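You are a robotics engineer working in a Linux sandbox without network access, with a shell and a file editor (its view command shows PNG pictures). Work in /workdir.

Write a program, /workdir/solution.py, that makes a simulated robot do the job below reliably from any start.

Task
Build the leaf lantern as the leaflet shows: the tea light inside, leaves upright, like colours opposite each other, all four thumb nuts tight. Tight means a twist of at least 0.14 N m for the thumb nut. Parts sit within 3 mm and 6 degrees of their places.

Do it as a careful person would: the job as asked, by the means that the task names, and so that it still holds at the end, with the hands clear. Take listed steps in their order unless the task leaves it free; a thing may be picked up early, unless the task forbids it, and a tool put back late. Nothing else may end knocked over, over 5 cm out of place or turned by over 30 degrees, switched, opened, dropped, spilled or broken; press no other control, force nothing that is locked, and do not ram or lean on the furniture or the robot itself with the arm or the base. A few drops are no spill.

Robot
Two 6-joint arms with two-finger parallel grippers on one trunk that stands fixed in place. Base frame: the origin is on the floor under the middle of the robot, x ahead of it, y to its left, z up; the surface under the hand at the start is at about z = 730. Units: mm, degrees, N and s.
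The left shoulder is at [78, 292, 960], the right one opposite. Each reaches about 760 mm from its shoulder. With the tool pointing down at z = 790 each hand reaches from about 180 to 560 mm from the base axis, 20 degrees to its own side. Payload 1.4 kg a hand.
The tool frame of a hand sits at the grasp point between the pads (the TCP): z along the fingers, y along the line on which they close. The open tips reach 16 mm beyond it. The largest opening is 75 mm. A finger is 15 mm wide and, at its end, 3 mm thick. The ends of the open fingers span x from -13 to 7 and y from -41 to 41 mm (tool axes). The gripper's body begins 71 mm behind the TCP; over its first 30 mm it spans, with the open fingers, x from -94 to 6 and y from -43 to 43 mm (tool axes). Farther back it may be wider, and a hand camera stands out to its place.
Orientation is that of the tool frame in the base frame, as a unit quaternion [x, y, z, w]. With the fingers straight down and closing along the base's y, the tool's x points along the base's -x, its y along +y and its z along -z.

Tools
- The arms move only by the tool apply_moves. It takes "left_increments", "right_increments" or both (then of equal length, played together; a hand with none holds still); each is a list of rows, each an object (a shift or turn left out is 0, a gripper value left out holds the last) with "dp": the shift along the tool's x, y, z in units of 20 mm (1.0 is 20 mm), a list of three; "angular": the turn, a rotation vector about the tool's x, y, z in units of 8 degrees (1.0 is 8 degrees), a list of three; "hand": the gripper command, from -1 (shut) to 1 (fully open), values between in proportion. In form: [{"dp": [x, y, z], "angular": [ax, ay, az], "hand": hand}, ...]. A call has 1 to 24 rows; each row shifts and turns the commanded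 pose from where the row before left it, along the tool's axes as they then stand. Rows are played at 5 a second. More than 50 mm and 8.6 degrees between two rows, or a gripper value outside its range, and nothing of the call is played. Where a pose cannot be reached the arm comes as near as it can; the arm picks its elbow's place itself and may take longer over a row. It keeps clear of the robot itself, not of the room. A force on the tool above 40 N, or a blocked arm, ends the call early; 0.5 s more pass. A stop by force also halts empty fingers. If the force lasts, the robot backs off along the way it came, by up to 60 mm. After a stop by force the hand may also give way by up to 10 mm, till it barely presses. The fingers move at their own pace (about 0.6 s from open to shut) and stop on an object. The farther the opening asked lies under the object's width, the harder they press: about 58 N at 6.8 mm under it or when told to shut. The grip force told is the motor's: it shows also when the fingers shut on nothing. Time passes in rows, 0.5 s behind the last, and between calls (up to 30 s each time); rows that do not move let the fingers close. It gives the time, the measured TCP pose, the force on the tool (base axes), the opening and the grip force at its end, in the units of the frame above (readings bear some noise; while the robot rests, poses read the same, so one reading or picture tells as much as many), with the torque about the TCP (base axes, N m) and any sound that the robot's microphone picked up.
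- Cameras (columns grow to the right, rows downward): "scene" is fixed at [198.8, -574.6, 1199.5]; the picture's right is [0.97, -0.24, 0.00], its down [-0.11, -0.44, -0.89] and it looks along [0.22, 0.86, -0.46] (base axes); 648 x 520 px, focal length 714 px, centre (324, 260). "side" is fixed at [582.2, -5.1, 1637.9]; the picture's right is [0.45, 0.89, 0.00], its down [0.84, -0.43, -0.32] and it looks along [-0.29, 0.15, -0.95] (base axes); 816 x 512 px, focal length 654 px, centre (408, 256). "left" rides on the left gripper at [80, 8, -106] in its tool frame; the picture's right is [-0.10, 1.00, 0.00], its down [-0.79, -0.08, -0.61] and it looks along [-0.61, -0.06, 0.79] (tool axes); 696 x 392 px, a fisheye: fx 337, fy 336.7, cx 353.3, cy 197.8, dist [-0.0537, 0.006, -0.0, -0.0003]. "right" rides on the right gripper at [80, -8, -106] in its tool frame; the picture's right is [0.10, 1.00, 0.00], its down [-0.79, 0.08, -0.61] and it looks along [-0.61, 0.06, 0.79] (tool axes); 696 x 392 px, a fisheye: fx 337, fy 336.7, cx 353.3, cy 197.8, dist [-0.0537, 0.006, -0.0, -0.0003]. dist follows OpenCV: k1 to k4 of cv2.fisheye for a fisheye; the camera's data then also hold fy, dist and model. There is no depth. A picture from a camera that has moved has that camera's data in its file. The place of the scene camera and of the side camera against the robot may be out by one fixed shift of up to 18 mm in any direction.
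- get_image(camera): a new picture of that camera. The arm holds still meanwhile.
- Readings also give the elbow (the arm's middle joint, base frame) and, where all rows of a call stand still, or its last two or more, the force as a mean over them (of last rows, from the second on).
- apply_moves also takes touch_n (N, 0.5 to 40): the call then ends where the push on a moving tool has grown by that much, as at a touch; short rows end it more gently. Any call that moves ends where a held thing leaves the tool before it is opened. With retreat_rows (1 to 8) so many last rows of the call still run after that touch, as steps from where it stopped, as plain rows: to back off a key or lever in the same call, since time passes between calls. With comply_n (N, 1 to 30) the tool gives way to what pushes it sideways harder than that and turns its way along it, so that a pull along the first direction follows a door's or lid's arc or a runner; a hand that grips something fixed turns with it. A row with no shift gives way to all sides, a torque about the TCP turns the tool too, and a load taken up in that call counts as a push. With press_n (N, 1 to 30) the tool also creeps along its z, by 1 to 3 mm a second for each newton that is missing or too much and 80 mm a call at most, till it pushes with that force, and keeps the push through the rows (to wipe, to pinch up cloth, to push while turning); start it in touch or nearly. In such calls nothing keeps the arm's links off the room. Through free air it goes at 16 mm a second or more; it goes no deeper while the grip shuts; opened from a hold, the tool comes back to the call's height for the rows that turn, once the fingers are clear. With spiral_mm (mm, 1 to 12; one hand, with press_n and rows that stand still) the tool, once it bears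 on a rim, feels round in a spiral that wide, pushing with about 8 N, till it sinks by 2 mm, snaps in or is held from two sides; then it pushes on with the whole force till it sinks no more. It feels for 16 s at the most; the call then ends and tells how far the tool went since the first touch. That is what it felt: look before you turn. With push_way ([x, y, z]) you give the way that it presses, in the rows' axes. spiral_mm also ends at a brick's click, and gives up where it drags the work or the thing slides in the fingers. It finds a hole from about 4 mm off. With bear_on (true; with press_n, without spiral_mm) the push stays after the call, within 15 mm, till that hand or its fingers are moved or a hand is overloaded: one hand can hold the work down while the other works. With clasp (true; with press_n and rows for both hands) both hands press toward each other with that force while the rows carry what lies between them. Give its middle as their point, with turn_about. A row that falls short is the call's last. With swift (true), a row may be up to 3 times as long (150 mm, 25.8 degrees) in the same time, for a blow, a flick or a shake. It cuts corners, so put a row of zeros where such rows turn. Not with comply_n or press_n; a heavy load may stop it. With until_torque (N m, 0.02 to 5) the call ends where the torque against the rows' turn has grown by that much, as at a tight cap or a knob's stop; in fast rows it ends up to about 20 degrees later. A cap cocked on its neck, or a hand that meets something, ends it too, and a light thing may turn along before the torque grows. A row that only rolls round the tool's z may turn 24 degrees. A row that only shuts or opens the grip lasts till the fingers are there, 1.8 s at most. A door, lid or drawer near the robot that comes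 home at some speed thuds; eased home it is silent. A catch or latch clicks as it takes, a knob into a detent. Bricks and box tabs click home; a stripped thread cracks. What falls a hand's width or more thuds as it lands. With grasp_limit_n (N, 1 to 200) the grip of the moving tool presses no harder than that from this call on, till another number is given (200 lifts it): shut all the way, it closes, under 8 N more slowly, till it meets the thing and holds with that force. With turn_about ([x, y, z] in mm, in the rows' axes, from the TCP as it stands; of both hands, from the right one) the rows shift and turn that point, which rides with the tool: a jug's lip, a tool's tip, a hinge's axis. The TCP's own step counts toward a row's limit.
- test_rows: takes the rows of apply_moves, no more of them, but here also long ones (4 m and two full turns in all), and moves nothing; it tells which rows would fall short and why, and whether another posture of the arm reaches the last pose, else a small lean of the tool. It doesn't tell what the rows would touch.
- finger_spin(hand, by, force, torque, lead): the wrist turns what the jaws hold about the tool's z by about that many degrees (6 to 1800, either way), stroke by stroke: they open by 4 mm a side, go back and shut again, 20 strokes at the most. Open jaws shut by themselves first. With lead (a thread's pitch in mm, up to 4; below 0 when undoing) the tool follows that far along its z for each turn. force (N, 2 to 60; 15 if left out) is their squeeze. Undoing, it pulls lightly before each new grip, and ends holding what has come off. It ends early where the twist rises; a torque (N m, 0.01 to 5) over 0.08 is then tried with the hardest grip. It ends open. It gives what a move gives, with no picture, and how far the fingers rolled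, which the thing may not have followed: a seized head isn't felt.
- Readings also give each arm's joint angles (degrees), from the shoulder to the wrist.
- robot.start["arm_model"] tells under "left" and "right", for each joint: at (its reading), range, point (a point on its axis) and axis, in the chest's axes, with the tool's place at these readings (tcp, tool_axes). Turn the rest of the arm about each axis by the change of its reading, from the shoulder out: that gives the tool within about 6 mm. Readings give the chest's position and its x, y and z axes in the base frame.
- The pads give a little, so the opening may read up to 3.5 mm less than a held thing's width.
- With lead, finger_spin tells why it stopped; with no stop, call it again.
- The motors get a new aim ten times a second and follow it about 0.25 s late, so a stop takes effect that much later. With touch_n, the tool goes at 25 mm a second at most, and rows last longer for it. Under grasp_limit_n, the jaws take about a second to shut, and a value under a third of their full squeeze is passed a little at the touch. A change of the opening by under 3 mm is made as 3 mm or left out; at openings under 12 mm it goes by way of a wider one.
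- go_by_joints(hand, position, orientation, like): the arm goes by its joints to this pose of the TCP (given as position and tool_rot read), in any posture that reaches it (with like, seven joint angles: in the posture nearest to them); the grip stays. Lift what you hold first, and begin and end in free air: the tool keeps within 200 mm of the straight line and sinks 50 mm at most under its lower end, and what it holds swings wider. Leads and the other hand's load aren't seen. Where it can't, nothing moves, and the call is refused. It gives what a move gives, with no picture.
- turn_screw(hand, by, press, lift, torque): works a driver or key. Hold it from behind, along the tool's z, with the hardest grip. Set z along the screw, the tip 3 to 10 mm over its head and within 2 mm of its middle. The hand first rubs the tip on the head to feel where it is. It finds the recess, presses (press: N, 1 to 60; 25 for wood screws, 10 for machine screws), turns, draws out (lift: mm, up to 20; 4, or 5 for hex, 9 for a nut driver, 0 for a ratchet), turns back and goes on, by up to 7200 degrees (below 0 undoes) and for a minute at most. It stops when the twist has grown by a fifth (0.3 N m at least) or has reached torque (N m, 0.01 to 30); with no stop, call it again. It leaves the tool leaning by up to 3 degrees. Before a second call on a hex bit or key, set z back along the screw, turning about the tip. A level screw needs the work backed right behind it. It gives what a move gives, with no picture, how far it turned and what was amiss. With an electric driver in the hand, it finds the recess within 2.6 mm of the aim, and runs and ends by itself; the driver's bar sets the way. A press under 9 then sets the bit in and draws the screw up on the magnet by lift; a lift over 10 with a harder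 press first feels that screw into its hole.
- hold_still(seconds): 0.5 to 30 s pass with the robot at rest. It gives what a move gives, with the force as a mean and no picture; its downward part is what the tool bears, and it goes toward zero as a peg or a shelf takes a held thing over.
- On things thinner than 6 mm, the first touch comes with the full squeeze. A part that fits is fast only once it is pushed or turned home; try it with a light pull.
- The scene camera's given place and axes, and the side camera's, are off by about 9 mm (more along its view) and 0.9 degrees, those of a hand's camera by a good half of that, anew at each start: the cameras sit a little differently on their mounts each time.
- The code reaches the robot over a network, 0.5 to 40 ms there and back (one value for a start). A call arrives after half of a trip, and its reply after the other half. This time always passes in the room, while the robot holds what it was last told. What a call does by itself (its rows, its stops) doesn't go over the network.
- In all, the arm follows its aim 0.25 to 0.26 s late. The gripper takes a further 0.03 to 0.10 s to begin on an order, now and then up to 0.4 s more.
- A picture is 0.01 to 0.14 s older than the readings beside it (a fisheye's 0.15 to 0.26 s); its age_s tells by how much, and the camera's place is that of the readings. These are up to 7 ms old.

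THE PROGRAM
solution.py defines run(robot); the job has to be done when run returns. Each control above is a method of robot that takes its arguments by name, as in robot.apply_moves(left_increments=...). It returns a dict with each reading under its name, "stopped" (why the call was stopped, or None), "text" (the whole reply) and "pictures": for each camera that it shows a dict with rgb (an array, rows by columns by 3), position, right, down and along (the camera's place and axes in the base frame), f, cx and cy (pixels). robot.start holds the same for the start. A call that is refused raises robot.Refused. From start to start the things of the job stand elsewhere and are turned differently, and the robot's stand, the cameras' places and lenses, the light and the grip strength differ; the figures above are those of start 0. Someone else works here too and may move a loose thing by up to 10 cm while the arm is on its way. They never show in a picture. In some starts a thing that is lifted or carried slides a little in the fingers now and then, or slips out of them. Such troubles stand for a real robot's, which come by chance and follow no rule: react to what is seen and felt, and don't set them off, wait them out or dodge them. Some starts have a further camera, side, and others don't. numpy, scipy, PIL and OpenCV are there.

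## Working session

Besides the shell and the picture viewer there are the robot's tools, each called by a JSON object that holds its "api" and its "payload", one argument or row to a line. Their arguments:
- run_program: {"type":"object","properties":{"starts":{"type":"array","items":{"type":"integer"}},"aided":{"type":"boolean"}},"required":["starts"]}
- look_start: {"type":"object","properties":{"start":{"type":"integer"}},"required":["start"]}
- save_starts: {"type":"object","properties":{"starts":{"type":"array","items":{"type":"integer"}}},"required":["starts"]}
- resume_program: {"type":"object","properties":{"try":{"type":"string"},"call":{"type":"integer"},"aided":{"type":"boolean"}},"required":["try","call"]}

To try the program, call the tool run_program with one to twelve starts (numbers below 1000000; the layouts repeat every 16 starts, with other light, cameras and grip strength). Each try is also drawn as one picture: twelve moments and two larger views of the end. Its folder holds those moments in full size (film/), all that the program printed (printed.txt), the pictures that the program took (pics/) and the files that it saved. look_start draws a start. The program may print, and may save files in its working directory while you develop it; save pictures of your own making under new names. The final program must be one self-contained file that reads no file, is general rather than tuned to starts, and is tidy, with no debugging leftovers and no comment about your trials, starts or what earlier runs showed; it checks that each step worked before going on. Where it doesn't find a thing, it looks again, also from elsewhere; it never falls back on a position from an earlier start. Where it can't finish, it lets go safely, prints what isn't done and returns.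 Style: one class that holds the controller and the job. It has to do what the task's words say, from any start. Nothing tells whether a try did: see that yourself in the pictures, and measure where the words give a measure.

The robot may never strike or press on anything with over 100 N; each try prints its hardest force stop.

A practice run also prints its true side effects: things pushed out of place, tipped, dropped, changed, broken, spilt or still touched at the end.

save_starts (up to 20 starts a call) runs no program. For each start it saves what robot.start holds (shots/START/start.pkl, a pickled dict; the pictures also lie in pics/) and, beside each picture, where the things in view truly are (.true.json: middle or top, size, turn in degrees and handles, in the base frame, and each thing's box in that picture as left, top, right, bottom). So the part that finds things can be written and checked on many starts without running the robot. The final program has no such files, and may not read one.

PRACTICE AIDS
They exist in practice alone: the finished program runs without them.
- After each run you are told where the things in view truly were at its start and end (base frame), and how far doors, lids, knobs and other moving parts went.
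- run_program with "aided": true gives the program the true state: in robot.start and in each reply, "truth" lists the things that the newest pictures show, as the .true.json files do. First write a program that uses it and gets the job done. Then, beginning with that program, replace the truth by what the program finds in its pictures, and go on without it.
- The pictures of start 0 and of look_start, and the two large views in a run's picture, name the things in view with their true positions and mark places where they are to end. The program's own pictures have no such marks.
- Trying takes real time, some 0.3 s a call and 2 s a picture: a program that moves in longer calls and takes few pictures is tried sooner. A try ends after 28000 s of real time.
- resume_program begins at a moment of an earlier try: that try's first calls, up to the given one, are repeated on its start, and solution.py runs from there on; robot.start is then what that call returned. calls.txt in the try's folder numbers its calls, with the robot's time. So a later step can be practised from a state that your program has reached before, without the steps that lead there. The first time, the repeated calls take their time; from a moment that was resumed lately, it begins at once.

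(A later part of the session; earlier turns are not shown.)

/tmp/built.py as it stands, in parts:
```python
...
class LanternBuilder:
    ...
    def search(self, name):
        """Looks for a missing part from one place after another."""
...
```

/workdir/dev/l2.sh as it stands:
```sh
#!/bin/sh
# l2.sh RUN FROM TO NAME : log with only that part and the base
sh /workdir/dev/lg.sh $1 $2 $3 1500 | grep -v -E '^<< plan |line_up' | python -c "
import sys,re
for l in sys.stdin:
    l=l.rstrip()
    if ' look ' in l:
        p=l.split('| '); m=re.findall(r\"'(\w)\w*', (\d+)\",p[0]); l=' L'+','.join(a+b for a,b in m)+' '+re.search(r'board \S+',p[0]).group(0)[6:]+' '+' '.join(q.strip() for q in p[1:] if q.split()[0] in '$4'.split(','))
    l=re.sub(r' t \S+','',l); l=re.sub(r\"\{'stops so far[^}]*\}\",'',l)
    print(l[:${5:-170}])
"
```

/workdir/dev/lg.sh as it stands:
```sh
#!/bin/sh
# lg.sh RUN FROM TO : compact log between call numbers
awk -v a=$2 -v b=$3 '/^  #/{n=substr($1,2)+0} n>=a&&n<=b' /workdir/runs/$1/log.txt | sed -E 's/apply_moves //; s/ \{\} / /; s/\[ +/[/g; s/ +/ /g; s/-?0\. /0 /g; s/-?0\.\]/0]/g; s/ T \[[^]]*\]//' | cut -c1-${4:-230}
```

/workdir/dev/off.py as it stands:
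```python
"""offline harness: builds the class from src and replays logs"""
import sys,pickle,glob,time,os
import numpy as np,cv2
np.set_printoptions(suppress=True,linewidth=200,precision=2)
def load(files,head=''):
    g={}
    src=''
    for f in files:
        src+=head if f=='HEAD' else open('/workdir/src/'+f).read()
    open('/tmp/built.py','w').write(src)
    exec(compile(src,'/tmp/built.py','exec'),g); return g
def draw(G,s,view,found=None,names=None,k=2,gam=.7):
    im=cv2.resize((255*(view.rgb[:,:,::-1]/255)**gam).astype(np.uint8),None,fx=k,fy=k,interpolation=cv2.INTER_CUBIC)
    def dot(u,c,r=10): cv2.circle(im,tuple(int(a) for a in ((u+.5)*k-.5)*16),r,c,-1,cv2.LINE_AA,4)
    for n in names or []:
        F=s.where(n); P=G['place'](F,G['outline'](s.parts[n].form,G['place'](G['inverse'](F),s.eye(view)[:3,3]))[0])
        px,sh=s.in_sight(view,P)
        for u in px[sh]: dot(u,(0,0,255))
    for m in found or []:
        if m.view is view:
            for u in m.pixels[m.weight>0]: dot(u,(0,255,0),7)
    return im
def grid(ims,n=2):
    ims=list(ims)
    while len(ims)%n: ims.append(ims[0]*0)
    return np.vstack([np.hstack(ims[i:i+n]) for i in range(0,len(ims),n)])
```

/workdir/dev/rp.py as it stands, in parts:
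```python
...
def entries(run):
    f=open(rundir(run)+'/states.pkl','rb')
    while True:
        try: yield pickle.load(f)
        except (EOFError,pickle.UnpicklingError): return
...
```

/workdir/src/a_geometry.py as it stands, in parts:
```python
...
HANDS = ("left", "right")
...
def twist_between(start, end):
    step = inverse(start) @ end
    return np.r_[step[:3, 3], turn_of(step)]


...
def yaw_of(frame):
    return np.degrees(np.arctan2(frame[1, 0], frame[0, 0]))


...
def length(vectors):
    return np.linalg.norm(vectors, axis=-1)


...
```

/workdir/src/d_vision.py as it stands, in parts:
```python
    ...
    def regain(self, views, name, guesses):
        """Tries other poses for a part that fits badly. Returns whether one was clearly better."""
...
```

{"api": "run_program", "payload": {
  "starts": [4,12,14,17,19,21,38,32]
}}

```text
start 4: the program ran to its end; ended at 1132 s after 1036 calls; force stops 0; side effects: none; picture: runs/021_start4/film.png
truly, at the start (base frame, mm): battery tea light middle [410.0, -379.0, 755.0], turned -89.0 degrees; grooved post middle [350.0, 287.0, 789.0], turned -90.0 degrees; lantern pane middle [393.0, -263.0, 788.0], turned -90.0 degrees; grooved post middle [350.0, 232.0, 789.0], turned -90.0 degrees; lantern pane middle [483.0, -263.0, 788.0], turned -90.0 degrees; grooved post middle [350.0, 177.0, 789.0], turned -90.0 degrees; lantern pane middle [528.0, -263.0, 788.0], turned -90.0 degrees; grooved post middle [350.0, 122.0, 789.0], turned -90.0 degrees; lantern pane middle [438.0, -263.0, 788.0], turned -90.0 degrees; lantern roof middle [498.0, 178.0, 749.0], turned -53.0 degrees; lantern dome middle [479.0, -161.0, 757.0], turned 86.0 degrees; thumb nut middle [358.0, -102.0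, 747.0], turned -28.0 degrees; thumb nut middle [353.0, 43.0, 747.0], turned -167.0 degrees; thumb nut middle [336.0, -7.0, 746.0], turned 51.0 degrees; thumb nut middle [295.0, -113.0, 746.0], turned -90.0 degrees; lantern work board middle [400.0, -28.0, 745.0], turned -90.0 degrees
truly, at the end (base frame, mm): battery tea light middle [501.0, -29.0, 768.0], turned -37.0 degrees; grooved post middle [567.0, -7.0, 801.0], turned -117.0 degrees; lantern pane middle [455.0, -8.0, 800.0], turned -116.0 degrees; grooved post middle [433.0, -52.0, 801.0], turned 154.0 degrees; lantern pane middle [523.0, 15.0, 800.0], turned 154.0 degrees; grooved post middle [477.0, 38.0, 801.0], turned 153.0 degrees; lantern pane middle [545.0, -51.0, 800.0], turned -117.0 degrees; grooved post middle [522.0, -95.0, 801.0], turned 153.0 degrees; lantern pane middle [478.0, -74.0, 800.0], turned 154.0 degrees; lantern roof middle [500.0, -29.0, 862.0], turned -117.0 degrees; lantern dome middle [480.0, -161.0, 757.0], turned 86.0 degrees; thumb nut middle [358.0, -102.0, 747.0], turned -26.0 degrees; thumb nut middle [477.0, 38.0, 863.0], turned -173.0 degrees; thumb nut middle [567.0, -6.0, 867.0], turned -73.0 degrees; thumb nut middle [522.0, -96.0, 863.0], turned -130.0 degrees; leaf pane middle [396.0, 458.0, 739.0], turned 0.0 degrees
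survey 54; light 85; clear 85; bring 85; light 85; post0 136; post3 181; post2 226; post1 282; pane3 323; pane2 367; [!382 the right hand is held up by something] pane1 412; pane0 452; roof 480; [!647 the right hand did not get there: out of reach] faste 666; faste 839; [!1032 the left hand did not get there: out of reach] [!1033 no hand can turn the thumb nut there] [!1033 no hand can turn the thumb nut there] [!1033 no hand can turn the thumb nut there] [!1033 no hand can turn the thumb nut there] [!1033 no hand can turn the thumb nut there] [!1033 no hand can turn the thumb nut there] [!1033 no hand can turn the thumb nut there] The lantern is not finished: the thumb nuts and all after that are not done, because no hand can turn the thumb nut there.
stand 1036; 1743 s real, 123 cpu

start 12: the program ran to its end; ended at 864 s after 590 calls; force stops 0; side effects: none; picture: runs/021_start12/film.png
truly, at the start (base frame, mm): battery tea light middle [315.0, -1.0, 752.0], turned -65.0 degrees; grooved post middle [450.0, 287.0, 789.0], turned -90.0 degrees; lantern pane middle [493.0, -263.0, 788.0], turned -90.0 degrees; grooved post middle [450.0, 232.0, 789.0], turned -90.0 degrees; lantern pane middle [583.0, -263.0, 788.0], turned -90.0 degrees; grooved post middle [450.0, 177.0, 789.0], turned -90.0 degrees; lantern pane middle [628.0, -263.0, 788.0], turned -90.0 degrees; grooved post middle [450.0, 122.0, 789.0], turned -90.0 degrees; lantern pane middle [538.0, -263.0, 788.0], turned -90.0 degrees; lantern roof middle [633.0, 274.0, 749.0], turned 91.0 degrees; lantern dome middle [370.0, -250.0, 757.0], turned 64.0 degrees; thumb nut middle [397.0, -30.0, 746.0], turned -91.0 degrees; thumb nut middle [437.0, 9.0, 746.0], turned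 -136.0 degrees; thumb nut middle [455.0, 52.0, 747.0], turned -15.0 degrees; thumb nut middle [470.0, -133.0, 746.0], turned 7.0 degrees; leaf pane middle [496.0, 458.0, 739.0], turned 0.0 degrees
truly, at the end (base frame, mm): battery tea light middle [418.0, -56.0, 767.0], turned -89.0 degrees; grooved post middle [450.0, 287.0, 789.0], turned -89.0 degrees; lantern pane middle [493.0, -263.0, 788.0], turned -90.0 degrees; grooved post middle [450.0, 232.0, 789.0], turned -90.0 degrees; lantern pane middle [583.0, -263.0, 788.0], turned -90.0 degrees; grooved post middle [450.0, 177.0, 789.0], turned -90.0 degrees; lantern pane middle [628.0, -263.0, 788.0], turned -90.0 degrees; grooved post middle [450.0, 122.0, 789.0], turned -90.0 degrees; lantern pane middle [538.0, -263.0, 788.0], turned -90.0 degrees; lantern roof middle [633.0, 274.0, 749.0], turned 91.0 degrees; lantern dome middle [370.0, -250.0, 757.0], turned 64.0 degrees; thumb nut middle [364.0, 98.0, 746.0], turned -76.0 degrees; thumb nut middle [508.0, 114.0, 746.0], turned -107.0 degrees; thumb nut middle [363.0, 147.0, 746.0], turned 55.0 degrees; thumb nut middle [443.0, -189.0, 746.0], turned 53.0 degrees; leaf pane middle [496.0, 458.0, 739.0], turned 0.0 degrees
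survey 32; [!45 the right hand did not get there: out of reach] light 97; clear 178; bring 197; light 197; [!207 the post slipped out of the fingers] [!263 the post is nowhere to be seen] [!318 the post is nowhere to be seen] [!372 the post is nowhere to be seen] [!426 the post is nowhere to be seen] [!480 the post is nowhere to be seen] [!534 the post is nowhere to be seen] [!588 the post is nowhere to be seen] The lantern is not finished: the posts and all after that are not done, because the post is nowhere to be seen.
stand 590; 988 s real, 183 cpu

start 14: the program ran to its end; ended at 956 s after 804 calls; force stops 0; side effects: none; picture: runs/021_start14/film.png
truly, at the start (base frame, mm): battery tea light middle [232.0, 106.0, 755.0], turned 138.0 degrees; grooved post middle [300.0, 337.0, 789.0], turned -90.0 degrees; lantern pane middle [344.0, -213.0, 788.0], turned -90.0 degrees; grooved post middle [300.0, 282.0, 789.0], turned -90.0 degrees; lantern pane middle [434.0, -213.0, 788.0], turned -90.0 degrees; grooved post middle [300.0, 227.0, 789.0], turned -90.0 degrees; lantern pane middle [479.0, -213.0, 788.0], turned -90.0 degrees; grooved post middle [300.0, 172.0, 789.0], turned -90.0 degrees; lantern pane middle [389.0, -213.0, 788.0], turned -90.0 degrees; lantern roof middle [422.0, 292.0, 749.0], turned -51.0 degrees; lantern dome middle [222.0, -264.0, 757.0], turned -161.0 degrees; thumb nut middle [298.0, 113.0, 746.0], turned -153.0 degrees; thumb nut middle [301.0, 30.0, 746.0], turned 122.0 degrees; thumb nut middle [245.0, -8.0, 746.0], turned -90.0 degrees; thumb nut middle [295.0, -86.0, 746.0], turned -167.0 degrees; lantern work board middle [350.0, 22.0, 745.0], turned -90.0 degrees
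truly, at the end (base frame, mm): battery tea light middle [390.0, -39.0, 768.0], turned -162.0 degrees; grooved post middle [341.0, -91.0, 801.0], turned 92.0 degrees; lantern pane middle [440.0, -38.0, 800.0], turned -89.0 degrees; grooved post middle [339.0, 9.0, 801.0], turned -178.0 degrees; lantern pane middle [391.0, -90.0, 800.0], turned -179.0 degrees; grooved post middle [439.0, 11.0, 801.0], turned 3.0 degrees; lantern pane middle [341.0, -42.0, 800.0], turned -89.0 degrees; grooved post middle [441.0, -89.0, 801.0], turned -177.0 degrees; lantern pane middle [388.0, 10.0, 800.0], turned -179.0 degrees; lantern roof middle [390.0, -40.0, 862.0], turned -89.0 degrees; lantern dome middle [222.0, -264.0, 757.0], turned -161.0 degrees; thumb nut middle [339.0, 9.0, 863.0], turned -163.0 degrees; thumb nut middle [218.0, 37.0, 749.0], turned 88.0 degrees; thumb nut middle [441.0, -89.0, 863.0], turned -120.0 degrees; thumb nut middle [205.0, -92.0, 746.0], turned -168.0 degrees; leaf pane middle [346.0, 508.0, 739.0], turned 0.0 degrees
survey 32; light 65; [!68 the thumb nut is not where it was] [!90 the thumb nut slipped out of the fingers] clear 99; bring 115; light 115; post0 158; post1 201; post3 245; post2 289; pane0 336; pane1 385; pane2 434; pane3 474; roof 504; faste 647; [!650 the thumb nut is not where it was] faste 802; [!802 no hand can take the thumb nut from where it is] [!802 no hand can take the thumb nut from where it is] [!802 no hand can take the thumb nut from where it is] [!802 no hand can take the thumb nut from where it is] [!802 no hand can take the thumb nut from where it is] [!802 no hand can take the thumb nut from where it is] [!802 no hand can take the thumb nut from where it is] [!802 no hand can take the thumb nut from where it is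] The lantern is not finished: the thumb nuts and all after that are not done, because no hand can take the thumb nut from where it is.
stand 804; 1770 s real, 391 cpu

start 17: the program ran to its end; ended at 1411 s after 1220 calls; force stops 0; side effects: none; picture: runs/021_start17/film.png
truly, at the start (base frame, mm): battery tea light middle [380.0, -340.0, 755.0], turned -19.0 degrees; grooved post middle [400.0, 287.0, 789.0], turned -90.0 degrees; lantern pane middle [443.0, -263.0, 788.0], turned -90.0 degrees; grooved post middle [400.0, 232.0, 789.0], turned -90.0 degrees; lantern pane middle [533.0, -263.0, 788.0], turned -90.0 degrees; grooved post middle [400.0, 177.0, 789.0], turned -90.0 degrees; lantern pane middle [578.0, -263.0, 788.0], turned -90.0 degrees; grooved post middle [400.0, 122.0, 789.0], turned -90.0 degrees; lantern pane middle [488.0, -263.0, 788.0], turned -90.0 degrees; lantern roof middle [512.0, 176.0, 749.0], turned -14.0 degrees; lantern dome middle [302.0, -321.0, 757.0], turned 83.0 degrees; thumb nut middle [341.0, 77.0, 746.0], turned -170.0 degrees; thumb nut middle [342.0, -53.0, 746.0], turned -168.0 degrees; thumb nut middle [403.0, 2.0, 746.0], turned -112.0 degrees; thumb nut middle [393.0, -56.0, 746.0], turned 22.0 degrees; lantern work board middle [450.0, -28.0, 745.0], turned -90.0 degrees
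truly, at the end (base frame, mm): battery tea light middle [504.0, -28.0, 768.0], turned -74.0 degrees; grooved post middle [553.0, -77.0, 801.0], turned 180.0 degrees; lantern pane middle [504.0, -77.0, 800.0], turned 180.0 degrees; grooved post middle [454.0, 22.0, 801.0], turned -180.0 degrees; lantern pane middle [454.0, -27.0, 800.0], turned 90.0 degrees; grooved post middle [553.0, 23.0, 801.0], turned -179.0 degrees; lantern pane middle [503.0, 22.0, 800.0], turned -180.0 degrees; grooved post middle [454.0, -77.0, 801.0], turned -90.0 degrees; lantern pane middle [553.0, -26.0, 800.0], turned 90.0 degrees; lantern roof middle [503.0, -27.0, 862.0], turned -90.0 degrees; lantern dome middle [504.0, -27.0, 882.0], turned 158.0 degrees; thumb nut middle [454.0, -77.0, 863.0], turned 82.0 degrees; thumb nut middle [554.0, -77.0, 863.0], turned 118.0 degrees; thumb nut middle [554.0, 23.0, 863.0], turned -147.0 degrees; thumb nut middle [454.0, 23.0, 863.0], turned -120.0 degrees; leaf pane middle [446.0, 458.0, 739.0], turned 0.0 degrees
survey 32; light 76; clear 138; bring 159; light 159; post0 204; post3 247; post2 287; post1 332; pane0 371; pane1 410; pane2 451; pane3 494; roof 524; faste 665; faste 804; faste 953; faste 1088; faste 1108; faste 1120; faste 1136; faste 1149; bring 1176; dome 1218; The lantern is built.
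stand 1220; 2242 s real, 121 cpu

start 19: the program ran to its end; ended at 1437 s after 1226 calls; force stops 0; side effects: none; picture: runs/021_start19/film.png
truly, at the start (base frame, mm): battery tea light middle [228.0, -44.0, 755.0], turned 154.0 degrees; grooved post middle [350.0, 337.0, 789.0], turned -90.0 degrees; lantern pane middle [394.0, -213.0, 788.0], turned -90.0 degrees; grooved post middle [350.0, 282.0, 789.0], turned -90.0 degrees; lantern pane middle [484.0, -213.0, 788.0], turned -90.0 degrees; grooved post middle [350.0, 227.0, 789.0], turned -90.0 degrees; lantern pane middle [529.0, -213.0, 788.0], turned -90.0 degrees; grooved post middle [350.0, 172.0, 789.0], turned -90.0 degrees; lantern pane middle [439.0, -213.0, 788.0], turned -90.0 degrees; lantern roof middle [534.0, 322.0, 749.0], turned -93.0 degrees; lantern dome middle [332.0, -302.0, 757.0], turned 10.0 degrees; thumb nut middle [329.0, 131.0, 746.0], turned 95.0 degrees; thumb nut middle [347.0, -85.0, 746.0], turned -145.0 degrees; thumb nut middle [295.0, -8.0, 746.0], turned -90.0 degrees; thumb nut middle [295.0, -63.0, 746.0], turned -90.0 degrees; lantern work board middle [400.0, 22.0, 745.0], turned -90.0 degrees
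truly, at the end (base frame, mm): battery tea light middle [455.0, 22.0, 768.0], turned 1.0 degrees; grooved post middle [405.0, -28.0, 801.0], turned 90.0 degrees; lantern pane middle [455.0, -28.0, 800.0], turned 180.0 degrees; grooved post middle [505.0, -28.0, 801.0], turned -180.0 degrees; lantern pane middle [406.0, 23.0, 800.0], turned 90.0 degrees; grooved post middle [405.0, 72.0, 801.0], turned 90.0 degrees; lantern pane middle [456.0, 72.0, 800.0], turned -180.0 degrees; grooved post middle [505.0, 72.0, 801.0], turned 90.0 degrees; lantern pane middle [505.0, 22.0, 800.0], turned 90.0 degrees; lantern roof middle [455.0, 22.0, 862.0], turned 180.0 degrees; lantern dome middle [455.0, 23.0, 882.0], turned 56.0 degrees; thumb nut middle [505.0, 73.0, 863.0], turned 43.0 degrees; thumb nut middle [405.0, -27.0, 863.0], turned 149.0 degrees; thumb nut middle [505.0, -27.0, 863.0], turned 145.0 degrees; thumb nut middle [405.0, 73.0, 863.0], turned -157.0 degrees; leaf pane middle [396.0, 508.0, 739.0], turned 0.0 degrees
survey 32; [!34 the right hand did not get there: out of reach] light 60; clear 79; bring 97; light 97; post3 147; post2 201; post1 260; post0 301; pane0 349; pane1 388; pane2 427; [!444 the right hand is held up by something] pane3 477; roof 512; faste 666; [!669 the thumb nut is not where it was] faste 817; faste 973; [!1100 the right hand is held up by something] faste 1113; faste 1126; faste 1140; faste 1151; faste 1163; bring 1191; dome 1224; The lantern is built.
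stand 1226; 2259 s real, 140 cpu

start 21: the program ran to its end; ended at 968 s after 880 calls; force stops 0; side effects: none; picture: runs/021_start21/film.png
truly, at the start (base frame, mm): battery tea light middle [331.0, -211.0, 755.0], turned -70.0 degrees; grooved post middle [450.0, 337.0, 789.0], turned -90.0 degrees; lantern pane middle [494.0, -213.0, 788.0], turned -90.0 degrees; grooved post middle [450.0, 282.0, 789.0], turned -90.0 degrees; lantern pane middle [584.0, -213.0, 788.0], turned -90.0 degrees; grooved post middle [450.0, 227.0, 789.0], turned -90.0 degrees; lantern pane middle [629.0, -213.0, 788.0], turned -90.0 degrees; grooved post middle [450.0, 172.0, 789.0], turned -90.0 degrees; lantern pane middle [539.0, -213.0, 788.0], turned -90.0 degrees; lantern roof middle [607.0, 341.0, 749.0], turned 136.0 degrees; lantern dome middle [332.0, -73.0, 757.0], turned 172.0 degrees; thumb nut middle [469.0, 130.0, 746.0], turned -121.0 degrees; thumb nut middle [470.0, -74.0, 747.0], turned -29.0 degrees; thumb nut middle [396.0, 47.0, 746.0], turned 113.0 degrees; thumb nut middle [441.0, 76.0, 746.0], turned -83.0 degrees; leaf pane middle [496.0, 508.0, 739.0], turned 0.0 degrees
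truly, at the end (base frame, mm): battery tea light middle [411.0, -30.0, 767.0], turned -19.0 degrees; grooved post middle [453.0, 24.0, 801.0], turned -83.0 degrees; lantern pane middle [459.0, -25.0, 800.0], turned -83.0 degrees; grooved post middle [465.0, -75.0, 801.0], turned -173.0 degrees; lantern pane middle [416.0, -81.0, 800.0], turned -173.0 degrees; grooved post middle [365.0, -86.0, 800.0], turned -173.0 degrees; lantern pane middle [626.0, -215.0, 788.0], turned -90.0 degrees; grooved post middle [354.0, 13.0, 800.0], turned -172.0 degrees; lantern pane middle [404.0, 18.0, 800.0], turned -174.0 degrees; lantern roof middle [607.0, 339.0, 749.0], turned 135.0 degrees; lantern dome middle [410.0, -186.0, 757.0], turned 157.0 degrees; thumb nut middle [467.0, 129.0, 746.0], turned -122.0 degrees; thumb nut middle [360.0, -141.0, 746.0], turned 5.0 degrees; thumb nut middle [346.0, 133.0, 746.0], turned 113.0 degrees; thumb nut middle [393.0, 118.0, 746.0], turned -38.0 degrees; leaf pane middle [496.0, 508.0, 739.0], turned 0.0 degrees
survey 32; clear 119; bring 139; light 181; post2 229; post3 281; post1 329; post0 372; pane0 416; pane1 459; pane2 497; [!500 the pane is not where it was] [!554 the pane is nowhere to be seen] [!608 the pane is nowhere to be seen] [!662 the pane is nowhere to be seen] [!716 the pane is nowhere to be seen] [!770 the pane is nowhere to be seen] [!824 the pane is nowhere to be seen] [!878 the pane is nowhere to be seen] The lantern is not finished: the panes and all after that are not done, because the pane is nowhere to be seen.
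stand 880; 1182 s real, 109 cpu

start 38: the program ran to its end; ended at 745 s after 524 calls; force stops 0; side effects: none; picture: runs/021_start38/film.png
truly, at the start (base frame, mm): battery tea light middle [191.0, 38.0, 755.0], turned -123.0 degrees; grooved post middle [300.0, 287.0, 789.0], turned -90.0 degrees; lantern pane middle [343.0, -263.0, 788.0], turned -90.0 degrees; grooved post middle [300.0, 232.0, 789.0], turned -90.0 degrees; lantern pane middle [433.0, -263.0, 788.0], turned -90.0 degrees; grooved post middle [300.0, 177.0, 789.0], turned -90.0 degrees; lantern pane middle [478.0, -263.0, 788.0], turned -90.0 degrees; grooved post middle [300.0, 122.0, 789.0], turned -90.0 degrees; lantern pane middle [388.0, -263.0, 788.0], turned -90.0 degrees; lantern roof middle [417.0, 218.0, 749.0], turned 92.0 degrees; lantern dome middle [249.0, -386.0, 757.0], turned -15.0 degrees; thumb nut middle [299.0, 58.0, 746.0], turned -121.0 degrees; thumb nut middle [284.0, -33.0, 746.0], turned 175.0 degrees; thumb nut middle [302.0, -87.0, 746.0], turned 162.0 degrees; thumb nut middle [245.0, -35.0, 746.0], turned -118.0 degrees; lantern base middle [405.0, -28.0, 803.0], turned -90.0 degrees
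truly, at the end (base frame, mm): battery tea light middle [405.0, -28.0, 768.0], turned -129.0 degrees; grooved post middle [456.0, 22.0, 801.0], turned -90.0 degrees; lantern pane middle [343.0, -263.0, 788.0], turned -90.0 degrees; grooved post middle [356.0, -78.0, 801.0], turned -180.0 degrees; lantern pane middle [433.0, -263.0, 788.0], turned -90.0 degrees; grooved post middle [359.0, 78.0, 758.0], turned -90.0 degrees; lantern pane middle [478.0, -263.0, 788.0], turned -90.0 degrees; grooved post middle [455.0, -78.0, 801.0], turned 180.0 degrees; lantern pane middle [388.0, -263.0, 788.0], turned -90.0 degrees; lantern roof middle [417.0, 218.0, 749.0], turned 92.0 degrees; lantern dome middle [249.0, -386.0, 757.0], turned -15.0 degrees; thumb nut middle [299.0, 58.0, 746.0], turned -121.0 degrees; thumb nut middle [284.0, -33.0, 746.0], turned 175.0 degrees; thumb nut middle [302.0, -87.0, 746.0], turned 162.0 degrees; thumb nut middle [245.0, -35.0, 746.0], turned -118.0 degrees; leaf pane middle [346.0, 458.0, 739.0], turned 0.0 degrees
survey 32; clear 32; bring 32; [!33 the left hand did not get there: out of reach] [!34 the left hand did not get there: out of reach] [!36 the tea light is not where it was] [!48 the left hand did not get there: out of reach] light 79; post0 138; post3 181; post2 229; [!245 the post slipped out of the fingers] [!301 the post is nowhere to be seen] [!355 the post is nowhere to be seen] [!410 the post is nowhere to be seen] [!413 the left hand did not get there: out of reach] [!416 the left hand did not get there: out of reach] [!466 the post is nowhere to be seen] [!522 the post is nowhere to be seen] The lantern is not finished: the posts and all after that are not done, because the post is nowhere to be seen.
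stand 524; 891 s real, 155 cpu

start 32: the program ran to its end; ended at 1312 s after 1178 calls; force stops 0; side effects: none; picture: runs/021_start32/film.png
truly, at the start (base frame, mm): battery tea light middle [293.0, -74.0, 755.0], turned 100.0 degrees; grooved post middle [300.0, 437.0, 789.0], turned -90.0 degrees; lantern pane middle [343.0, -113.0, 788.0], turned -90.0 degrees; grooved post middle [300.0, 382.0, 789.0], turned -90.0 degrees; lantern pane middle [433.0, -113.0, 788.0], turned -90.0 degrees; grooved post middle [300.0, 327.0, 789.0], turned -90.0 degrees; lantern pane middle [478.0, -113.0, 788.0], turned -90.0 degrees; grooved post middle [300.0, 272.0, 789.0], turned -90.0 degrees; lantern pane middle [388.0, -113.0, 788.0], turned -90.0 degrees; lantern roof middle [422.0, 301.0, 750.0], turned 138.0 degrees; lantern dome middle [190.0, 109.0, 757.0], turned 77.0 degrees; thumb nut middle [251.0, 66.0, 746.0], turned -65.0 degrees; thumb nut middle [290.0, 24.0, 746.0], turned 5.0 degrees; thumb nut middle [288.0, 148.0, 746.0], turned 158.0 degrees; thumb nut middle [293.0, 106.0, 746.0], turned -101.0 degrees; lantern base middle [405.0, 122.0, 803.0], turned -90.0 degrees
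truly, at the end (base frame, mm): battery tea light middle [409.0, 55.0, 768.0], turned 0.0 degrees; grooved post middle [461.0, 103.0, 801.0], turned -93.0 degrees; lantern pane middle [459.0, 54.0, 800.0], turned -93.0 degrees; grooved post middle [361.0, 108.0, 801.0], turned 178.0 degrees; lantern pane middle [407.0, 6.0, 800.0], turned 177.0 degrees; grooved post middle [357.0, 8.0, 801.0], turned 178.0 degrees; lantern pane middle [359.0, 57.0, 800.0], turned -92.0 degrees; grooved post middle [457.0, 4.0, 801.0], turned 178.0 degrees; lantern pane middle [412.0, 105.0, 800.0], turned 178.0 degrees; lantern roof middle [409.0, 56.0, 862.0], turned 88.0 degrees; lantern dome middle [190.0, 109.0, 757.0], turned 77.0 degrees; thumb nut middle [356.0, 8.0, 863.0], turned -3.0 degrees; thumb nut middle [456.0, 4.0, 863.0], turned -8.0 degrees; thumb nut middle [361.0, 108.0, 863.0], turned -139.0 degrees; thumb nut middle [294.0, -86.0, 746.0], turned -130.0 degrees; leaf pane middle [346.0, 608.0, 739.0], turned 0.0 degrees
survey 32; clear 73; bring 90; light 133; post0 188; post3 233; post1 278; post2 316; pane0 361; pane1 400; pane2 445; pane3 491; roof 532; faste 701; faste 847; faste 995; [!1018 the left hand is held up by something] [!1043 the left hand is held up by something] [!1054 the left hand is held up by something] [!1074 the left hand is held up by something] [!1086 the left hand is held up by something] [!1101 the left hand is held up by something] [!1120 the left hand is held up by something] [!1167 the right hand is held up by something] The lantern is not finished: the thumb nuts and all after that are not done, because the right hand is held up by something.
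stand 1178; 2082 s real, 130 cpu
```

```bash
cd /workdir; sh dev/l2.sh 021_start12 197 212 post0,post1,post2,post3 220 | head -40;  sh dev/l2.sh 021_start38 236 250 post1 220 | head -30
```

```text
 #198 right 9 w 74.2 F [-0.2, -0.7, -1.0]
>> pick left post3 <[-4.95 0 74.95] z[0.71 0 -0.71] yaw 180>
>> travel left <[-54.98 315.04 122.95] z[0.71 0 -0.71] yaw 180> 35
 #199 left 11 w 34.6 F [0.1, 0.3, 0.2]
 Ll200 0.96 post3 0.94/67 [0.9 0.03 0.05 0.08 -0.03 -0.03]
 #201 left 2 w 34.6 F [-0.8, -0.8, 0.3]
 Ll202 0.97 post3 0.85/77 [-0.51 -0.04 -0.04 -0.04 0.03 0.14]
 #203 left 3 w 34.6 F [-0.1, 0.6, 1.6]
 Ll204 0.97 post3 0.90/68 [-0.08 0.11 0 0.02 0.02 0.15]
 #205 left 1 {'grasp_limit_n': 200} w 19.4 F [-0.7, 0.0, 0.0]
 Ll206 0.95 post3 0.78/68 [0.04 0.23 0.01 -0.21 0.04 -0.18]
 #207 left 6 w 0.0 F [-0.8, -0.6, 0.3] stopped in row 6 (left hand): the held thing left the tool; the commanded pose is now the measured one
>> lose post3 slipped out of the fingers
!! TROUBLE 207 the post slipped out of the fingers
>> recover
 #208 left 1 w 29.9 F [-0.6, -0.6, -0.2]
>> back_off left
>> back_off right
>> install [post0 post1 post2 post3] seat<[50 -50 11.] z[0 0 1.] yaw 0>
>> fetch [post0 post1 post2 post3] seat<[50 -50 11.] z[0 0 1.] yaw 0>
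>> search post3
>> travel left <[-119.51 315.41 165. ] z[0 0 -1.] yaw 180> 75
 #209 left 9 w 74.9 F [-1.8, -0.6, 0.1]
 Ll210 0.97 
>> travel left <[-61.66 384.35 165. ] z[0 0 -1.] yaw 100> 75
 #211 left 15 w 74.9 F [-2.0, -0.7, 0.2]
<< follow_board False 0.0s
 Ll212 0.34 
>> travel left <[-61.66 246.47 165. ] z[0 0 -1.] yaw -100> 75
 #237 left 3 w 35.3 F [0.9, -0.5, 0.7]
 Ll238 1.00 post1 0.85/92 [-0.1 0.23 0.01 -0.07 -0.01 -0.12]
 #239 left 2 w 35.3 F [-2.6, 1.0, 0.2]
 #240 left 2 w 35.3 F [-0.4, 0.4, -0.1]
 #241 left 1 {'grasp_limit_n': 200} w 19.3 F [0.1, -0.8, -0.5]
 Ll242 1.00 post1 0.67/92 [0.3 -0.02 0.02 -0.09 0.11 0.35]
 #243 left 6 w 19.3 F [-0.3, 0.0, -0.9]
 Ll244 0.99 post1 0.80/102 [-0.08 -0.24 0.28 -0.25 -0.15 0.17]
>> insert left post1 seat<[-50 50 11.] z[0 0 1.] yaw 0>
>> travel left <[2.97 48.9 213.07] z[0.34 0 -0.94] yaw 180>
 #245 left 10 w 0.0 F [-2.0, 1.4, -1.5] stopped in row 5 (left hand): the held thing left the tool; the commanded pose is now the measured one
>> lose post1 slipped out of the fingers
!! TROUBLE 245 the post slipped out of the fingers
>> recover
 #246 left 1 w 30.1 F [0.1, 0.2, -0.2]
>> back_off left
>> back_off right
>> install [post0 post1 post2 post3] seat<[-50 50 11.] z[0 0 1.] yaw 0>
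<< offset post0 [99.75 -100.26 0.05 0.18 0.01 -90 ] 0.0s
<< offset post2 [0.36 -99.8 -0.07 -0.13 0.05 -89.75] 0.0s
<< offset post3 [100.21 0.24 0.22 0.03 0.02 -0.04] 0.0s
>> fetch [post1] seat<[-50 50 11.] z[0 0 1.] yaw 0>
>> search post1
>> travel left <[-70.86 127.16 165. ] z[0 0 -1.] yaw 180> 75
 #247 left 5 w 74.5 F [0.5, 0.7, 0.2]
 Ll248 0.97 
>> travel left <[-13.02 196.09 165. ] z[0 0 -1.] yaw 100> 75
 #249 left 15 w 74.5 F [-1.1, -0.4, 0.2]
 Ll250 0.98 
>> travel right <[-33.85 -59.96 165. ] z[0.08 0.46 -0.88] yaw -100> 75
```

View /workdir/runs/021_start17/film.png

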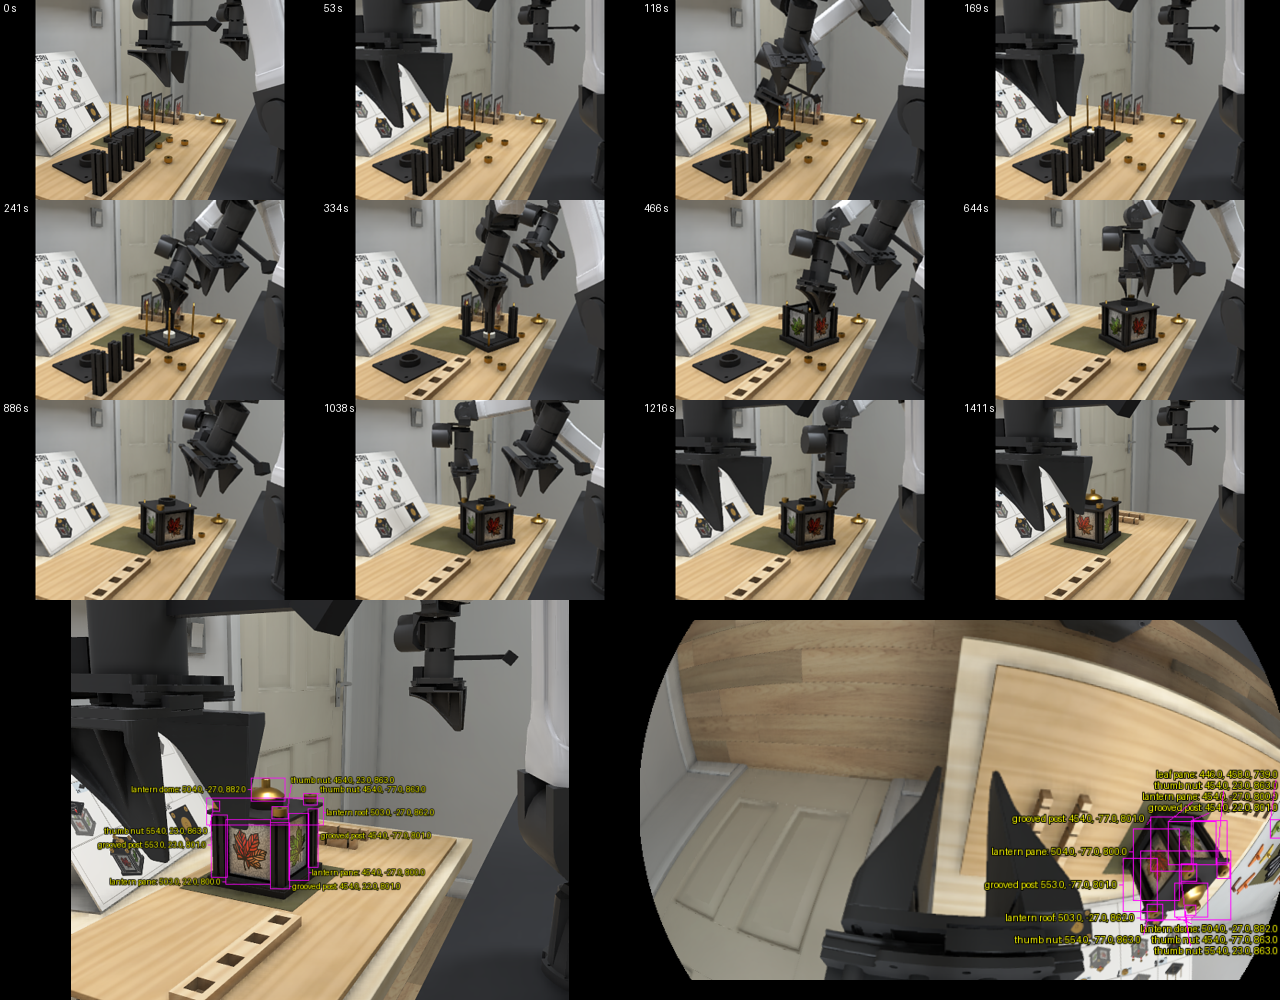

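```bash
cd /workdir; sh dev/l2.sh 021_start21 460 472 pane2 200 | head -24; echo; sh dev/l2.sh 021_start21 497 501 pane3 200 | head; cd dev; python rp.py 021_start21 ../v/a.png 500,1 500,2.5,pane3,60
```

```text
 #460 right 17 w 22.0 F [-2.3, -0.6, 0.8]
 Lr461 0.95 pane2 0.73/91 [0.85 -0.13 0.01 0.26 -0.01 0.1 ]
 #462 right 2 w 22.0 F [0.5, -0.2, 0.7]
 Lr463 0.96 pane2 0.76/95 [0.03 0.19 -0.01 0.06 0.01 -0.07]
 #464 right 3 w 22.0 F [1.3, 1.5, 0.0]
 Lr465 1.00 pane2 0.81/100 [-0.66 0.07 0 -0.01 0 -0.14]
 #466 right 1 {'grasp_limit_n': 8} w 3.8 F [-1.3, -0.6, 0.9]
 #467 right 7 w 2.8 F [-0.1, 0.4, -0.5]
 #468 right 1 {'grasp_limit_n': 200} w 2.0 F [2.4, 0.8, 0.3]
 Lr469 0.92 pane2 0.94/53 [-1.06 -0.26 0.03 -0.09 0.71 0.2 ]
>> insert right pane2 seat<[0 -50 11.] z[0 0 1.] yaw 0>
>> travel right <[-87.39 -101.76 220.31] z[0.28 0.03 -0.96] yaw -173>
 #470 right 19 w 2.0 F [-0.3, -1.7, -1.2]
 Lr471,l472 0.94 pane2 0.93/145 [0.89 0.09 1.33 0.09 -0.73 0.04]

 #498 left 11 w 74.8 F [0.3, 0.3, -0.5]
>> pick right pane3 <[-1.81 2.2 96.39] z[0.26 -0.31 -0.91] yaw -175>
>> travel right <[124.61 -236.84 128.26] z[0.35 0.26 -0.9 ] yaw -84> 22
 #499 right 15 w 22.0 F [-4.8, -0.7, 0.3]
 Lr500 0.92 pane3 0.34/84 [4.53 -2.59 0.01 -1.37 0 0.05]
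>> lose pane3 is not where it was
!! TROUBLE 500 the pane is not where it was
>> recover
>> back_off left
>> back_off right
```

View /workdir/v/a.png

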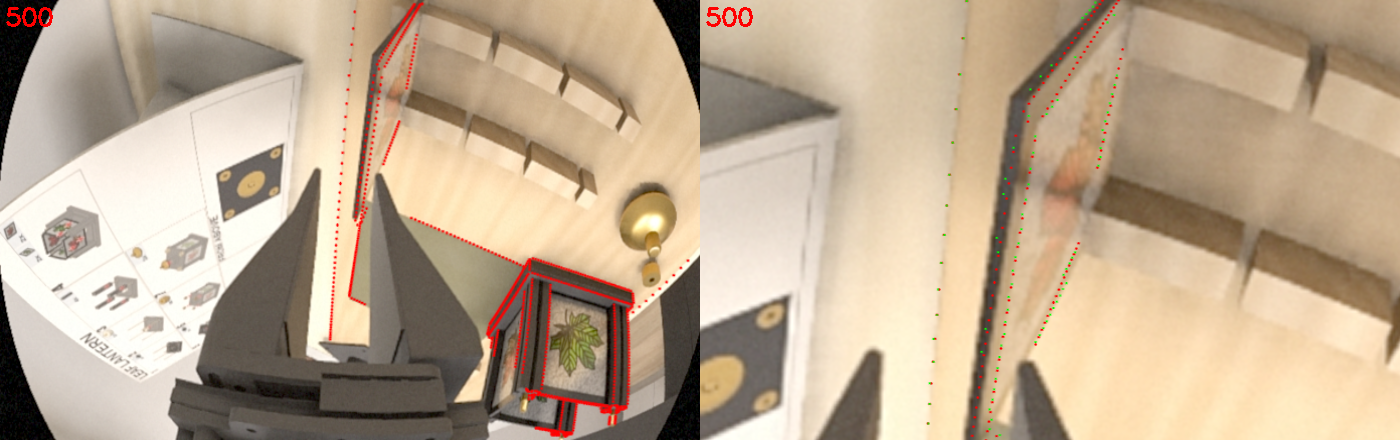

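```bash
cd /workdir; cat > dev/nl.sh <<'E'
#!/bin/sh
# compact nut log: nl.sh RUN FROM TO
sh /workdir/dev/lg.sh $1 $2 $3 1500 | python -c "
import sys,re
out=[];last=''
for l in sys.stdin:
    if l.startswith(' #'): last=l
    elif ' stroke ' in l:
        m=re.search(r'\((.*)\) felt \[(.*)\] left (\S+)',l); a=[float(x) for x in re.findall(r'-?\d+\.?\d*',m.group(1).replace('float64',''))]
        F=eval(re.search(r'F (\[[^]]*\])',last).group(1))
        out.append('%s%.0f:%s(%.0f,%.0f)'%('\n'+last.split()[0]+' L'+m.group(3)+' w'+re.search(r' w (\S+)',last).group(1)+' ' if new else '',a[0]-a[1],m.group(2).split()[-1].replace('0.','.'),(F[0]**2+F[1]**2)**.5,F[2])); new=False
    elif ' look ' in l:
        new=True; m=re.search(r'\| base (\S+) \[([^]]*)\]',l)
        if m:
            v=[float(x) for x in m.group(2).split()]
            if max(abs(v[0]),abs(v[1]),abs(v[5]))>1 or float(m.group(1).split('/')[0])<.6: out.append('[base %s %.0f %.0f %.0fdeg]'%(m.group(1),v[0],v[1],v[5]))
    elif re.search('MARK|TROUB|plan_stroke|regain.*True',l): out.append('\n'+l.strip()[:110]); new=True
print(*out)
"
E
sh dev/nl.sh 021_start4 481 1040
```

```text
[base 0.77/178 0 -1 -0deg] 
#503 L5.73 w20.8 60:0(1,1) 
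<< plan_stroke nut3 [right <[-3.5 0 21.61] z[0.5 0 -0.87] yaw 180> 90.00 -40.00] 0.2s 
#514 L4.52 w20.8 130:.01(1,2) 
#520 L4.11 w19.2 130:0(2,4) 
#528 L3.85 w19.5 130:0(2,2) 
#535 L3.51 w19.2 130:.03(6,5) 
#542 L3.26 w19.2 130:.03(3,3) 
#549 L2.79 w19.2 130:-.02(3,4) 
#556 L2.34 w19.2 130:-.01(3,3) 
#563 L2.00 w19.2 130:-.01(3,4) [base 0.20/110 1 -0 0deg] 
<< regain base True 1.2s 
#571 L1.77 w20.3 130:0(3,4) 
#578 L1.34 w20.8 130:-.04(3,2) [base 0.92/110 1 0 -1deg] 
#585 L1.06 w20.8 130:-.03(2,4) [base 0.18/101 0 -0 1deg] 
<< regain base True 1.0s 
#592 L0.69 w19.2 130:-.02(1,4) 
#600 L0.34 w19.2 130:-.02(2,4) 
#607 L0.31 w19.2 15:.03(4,10) 15:-.01(3,11) 15:.03(3,12) 15:.02(4,11) 15:-.02(3,12) 15:-.02(5,11) 15:.03(4,10) 15:-.03(4,12) 15:0(5,10) [base 0.78/104 1 -1 0deg] 
#623 L-0.11 w19.2 15:.02(2,8) 15:.01(3,10) 15:0(6,9) 15:0(2,10) 15:-.05(5,9) 15:-.05(3,7) 15:-.02(3,7) 15:-.03(4,7) 15:-.03(2,6) [base 0.20/105 1 -0 -0deg] 
<< regain base True 1.3s 
#639 L-0.42 w20.5 15:0(3,13) 15:-.03(3,12) 15:.01(6,12) 15:.01(3,13) 15:0(4,12) 15:.03(4,9) 15:.04(4,8) 15:-.02(1,12) 
!! TROUBLE 647 the right hand did not get there: out of reach 
<< plan_stroke nut3 [right <[-3.5 0 21.61] z[0.5 0 -0.87] yaw 180> 110.00 -10.00] 0.2s [base 0.39/83 -1 -1 1deg] 
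<< regain base True 1.5s 
#658 L-0.64 w19.2 15:.03(4,16) 15:.05(3,16) 15:.13(6,17) 7:.14(4,18) 7:.25(6,14) 
== MARK 666 faste t=720 
#693 L5.73 w20.8 60:0(3,0) 
<< plan_stroke nut0 [left <[-2.39 0 21.6 ] z[0.34 0 -0.94] yaw 180> 60.00 -80.00] 0.3s 
#705 L4.91 w19.5 140:-.01(2,2) 
#712 L4.77 w19.5 140:-.05(3,2) 
#720 L4.41 w19.2 140:-.01(3,4) 
#727 L3.95 w19.5 140:.01(2,6) 
#736 L3.67 w19.2 140:0(4,4) 
#743 L3.26 w19.5 140:0(2,3) 
#750 L2.88 w19.2 140:-.07(2,5) 
#757 L2.56 w19.5 140:-.03(3,3) 
#764 L2.08 w19.5 140:-.01(5,4) 
#771 L1.93 w19.2 140:-.04(4,4) 
#778 L1.46 w19.2 140:-.01(3,5) 
#786 L1.11 w19.2 140:-.01(4,5) 
#795 L0.77 w19.5 140:-.03(5,2) 
#803 L0.19 w19.2 140:.01(4,3) 
#811 L0.31 w19.2 15:.05(1,15) 15:0(4,13) 15:.08(6,13) 7:-.03(4,15) 15:.02(3,15) 15:.01(3,14) 15:-.03(5,12) 15:0(3,12) 15:.01(4,12) 15:-.03(3,12) 
#829 L-0.07 w19.2 15:0(1,12) 15:0(0,11) 15:.04(6,12) 15:0(1,12) 15:.06(2,12) 15:.13(1,12) 7:.23(5,9) 
== MARK 839 faste t=934 [base 0.92/99 -1 1 -0deg] 
#879 L5.73 w19.2 60:0(3,2) 
<< plan_stroke nut2 [left <[-3.5 0 21.61] z[0.5 0 -0.87] yaw 180> 10.00 -30.00] 0.1s [base 0.50/6 0 1 0deg] 
#891 L5.50 w19.2 40:0(1,5) [base 0.50/6 -0 -1 -0deg] 
#901 L5.67 w19.2 40:.03(4,3) [base 0.50/6 0 -0 -0deg] 
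#910 L5.59 w19.2 40:.04(3,2) [base 0.50/6 0 0 -0deg] 
#917 L5.39 w19.5 40:.01(3,2) [base 0.17/6 1 -0 -0deg] 
#927 L5.49 w19.5 40:0(3,3) 
#934 L5.20 w19.2 40:-.02(4,3) 
#941 L5.14 w19.5 40:-.01(1,6) 
#949 L5.07 w19.2 40:-.01(6,4) 
#956 L4.81 w19.5 40:.01(2,3) 
#963 L4.39 w19.5 40:-.01(4,2) 
#970 L4.36 w19.5 40:-.01(3,4) 
#978 L3.89 w19.5 40:-.03(3,2) 
#985 L4.21 w19.5 40:0(2,3) 
#994 L4.17 w19.2 40:.03(2,2) 
#1001 L4.20 w19.2 40:.03(3,2) 
#1009 L3.83 w19.5 40:.01(2,3) 
#1018 L3.93 w19.2 40:.04(2,4) 
#1025 L3.53 w19.2 40:-.05(1,4) 
!! TROUBLE 1032 the left hand did not get there: out of reach 
!! TROUBLE 1033 no hand can turn the thumb nut there 
!! TROUBLE 1033 no hand can turn the thumb nut there 
!! TROUBLE 1033 no hand can turn the thumb nut there 
!! TROUBLE 1033 no hand can turn the thumb nut there 
!! TROUBLE 1033 no hand can turn the thumb nut there 
!! TROUBLE 1033 no hand can turn the thumb nut there 
!! TROUBLE 1033 no hand can turn the thumb nut there 
== MARK 1036 stand t=1132
```

```bash
cd /workdir; cat > dev/bp.py <<'E'
"""base pose over time: bp.py RUN [part]"""
from rp import *
last=None; nm=sys.argv[2] if len(sys.argv)>2 else 'base'; out=[]
for d in entries(sys.argv[1]):
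    P=d['state']['parts']
    if nm in P and P[nm]['parent'] not in HANDS:
        b=P[nm]['local']
        if last is None or length(twist_between(last,b))>2.5: out.append('%d:(%.0f,%.0f,%.0f°)'%(d['n'],*b[:2,3],yaw_of(b))); last=b
print(sys.argv[1],*out)
E
cd dev; for r in 4 14 17 19 21 32; do python bp.py 021_start$r; done; python rp.py 021_start4 ../v/a.png 567,1 589,1
```

```text
021_start4 54:(55,0,0°) 567:(66,6,-7°) 589:(73,10,-11°) 635:(74,8,-11°) 635:(93,12,-25°) 651:(92,7,-20°) 782:(92,4,-20°) 931:(95,3,-20°) 1005:(95,1,-22°) 1036:(98,-0,-25°)
021_start14 32:(55,0,0°) 115:(36,-68,2°) 299:(36,-70,2°) 567:(39,-71,3°) 602:(41,-73,4°) 635:(43,-73,6°) 647:(45,-75,6°) 708:(46,-73,4°) 749:(46,-69,2°) 763:(44,-66,1°) 802:(41,-63,1°)
021_start17 32:(55,0,0°) 159:(-71,-12,-0°) 159:(-52,-34,-24°) 601:(-51,-34,-27°) 665:(-48,-35,-30°) 665:(-41,-36,-38°) 714:(-42,-34,-36°) 809:(-43,-31,-36°) 867:(-43,-33,-37°) 1088:(-46,-32,-37°) 1108:(22,-85,-33°) 1136:(27,-45,-63°) 1176:(54,-0,-0°)
021_start19 32:(55,0,0°) 97:(-5,-63,0°) 152:(-6,-66,0°) 449:(-6,-26,-15°) 614:(-4,-25,-14°) 654:(-2,-26,-13°) 746:(-3,-26,-11°) 817:(-5,-28,-12°) 842:(-4,-27,-14°) 889:(-2,-27,-16°) 901:(0,-26,-18°) 927:(3,-25,-20°) 959:(5,-25,-21°) 979:(7,-23,-22°) 1030:(4,-25,-21°) 1049:(2,-25,-19°) 1076:(-1,-26,-18°) 1090:(-3,-26,-16°) 1099:(-21,-103,-12°) 1103:(-29,-106,-18°) 1126:(-24,-105,-24°) 1140:(-27,-108,-32°) 1191:(54,0,0°)
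021_start21 32:(55,0,0°) 139:(-92,-59,0°) 139:(-87,-52,7°) 536:(-90,-53,7°)
021_start32 32:(55,0,0°) 90:(49,-66,-4°) 90:(27,-82,17°) 98:(26,-80,17°) 114:(26,-83,17°) 640:(27,-84,19°) 670:(28,-87,21°) 686:(30,-89,21°) 701:(73,-51,65°) 748:(73,-53,67°) 762:(72,-56,69°) 775:(71,-58,70°) 793:(71,-60,72°) 818:(70,-63,74°) 847:(69,-67,75°) 926:(67,-66,77°) 941:(65,-65,80°) 963:(62,-65,84°) 981:(59,-65,86°) 995:(57,-65,87°) 1130:(60,-66,87°)
```

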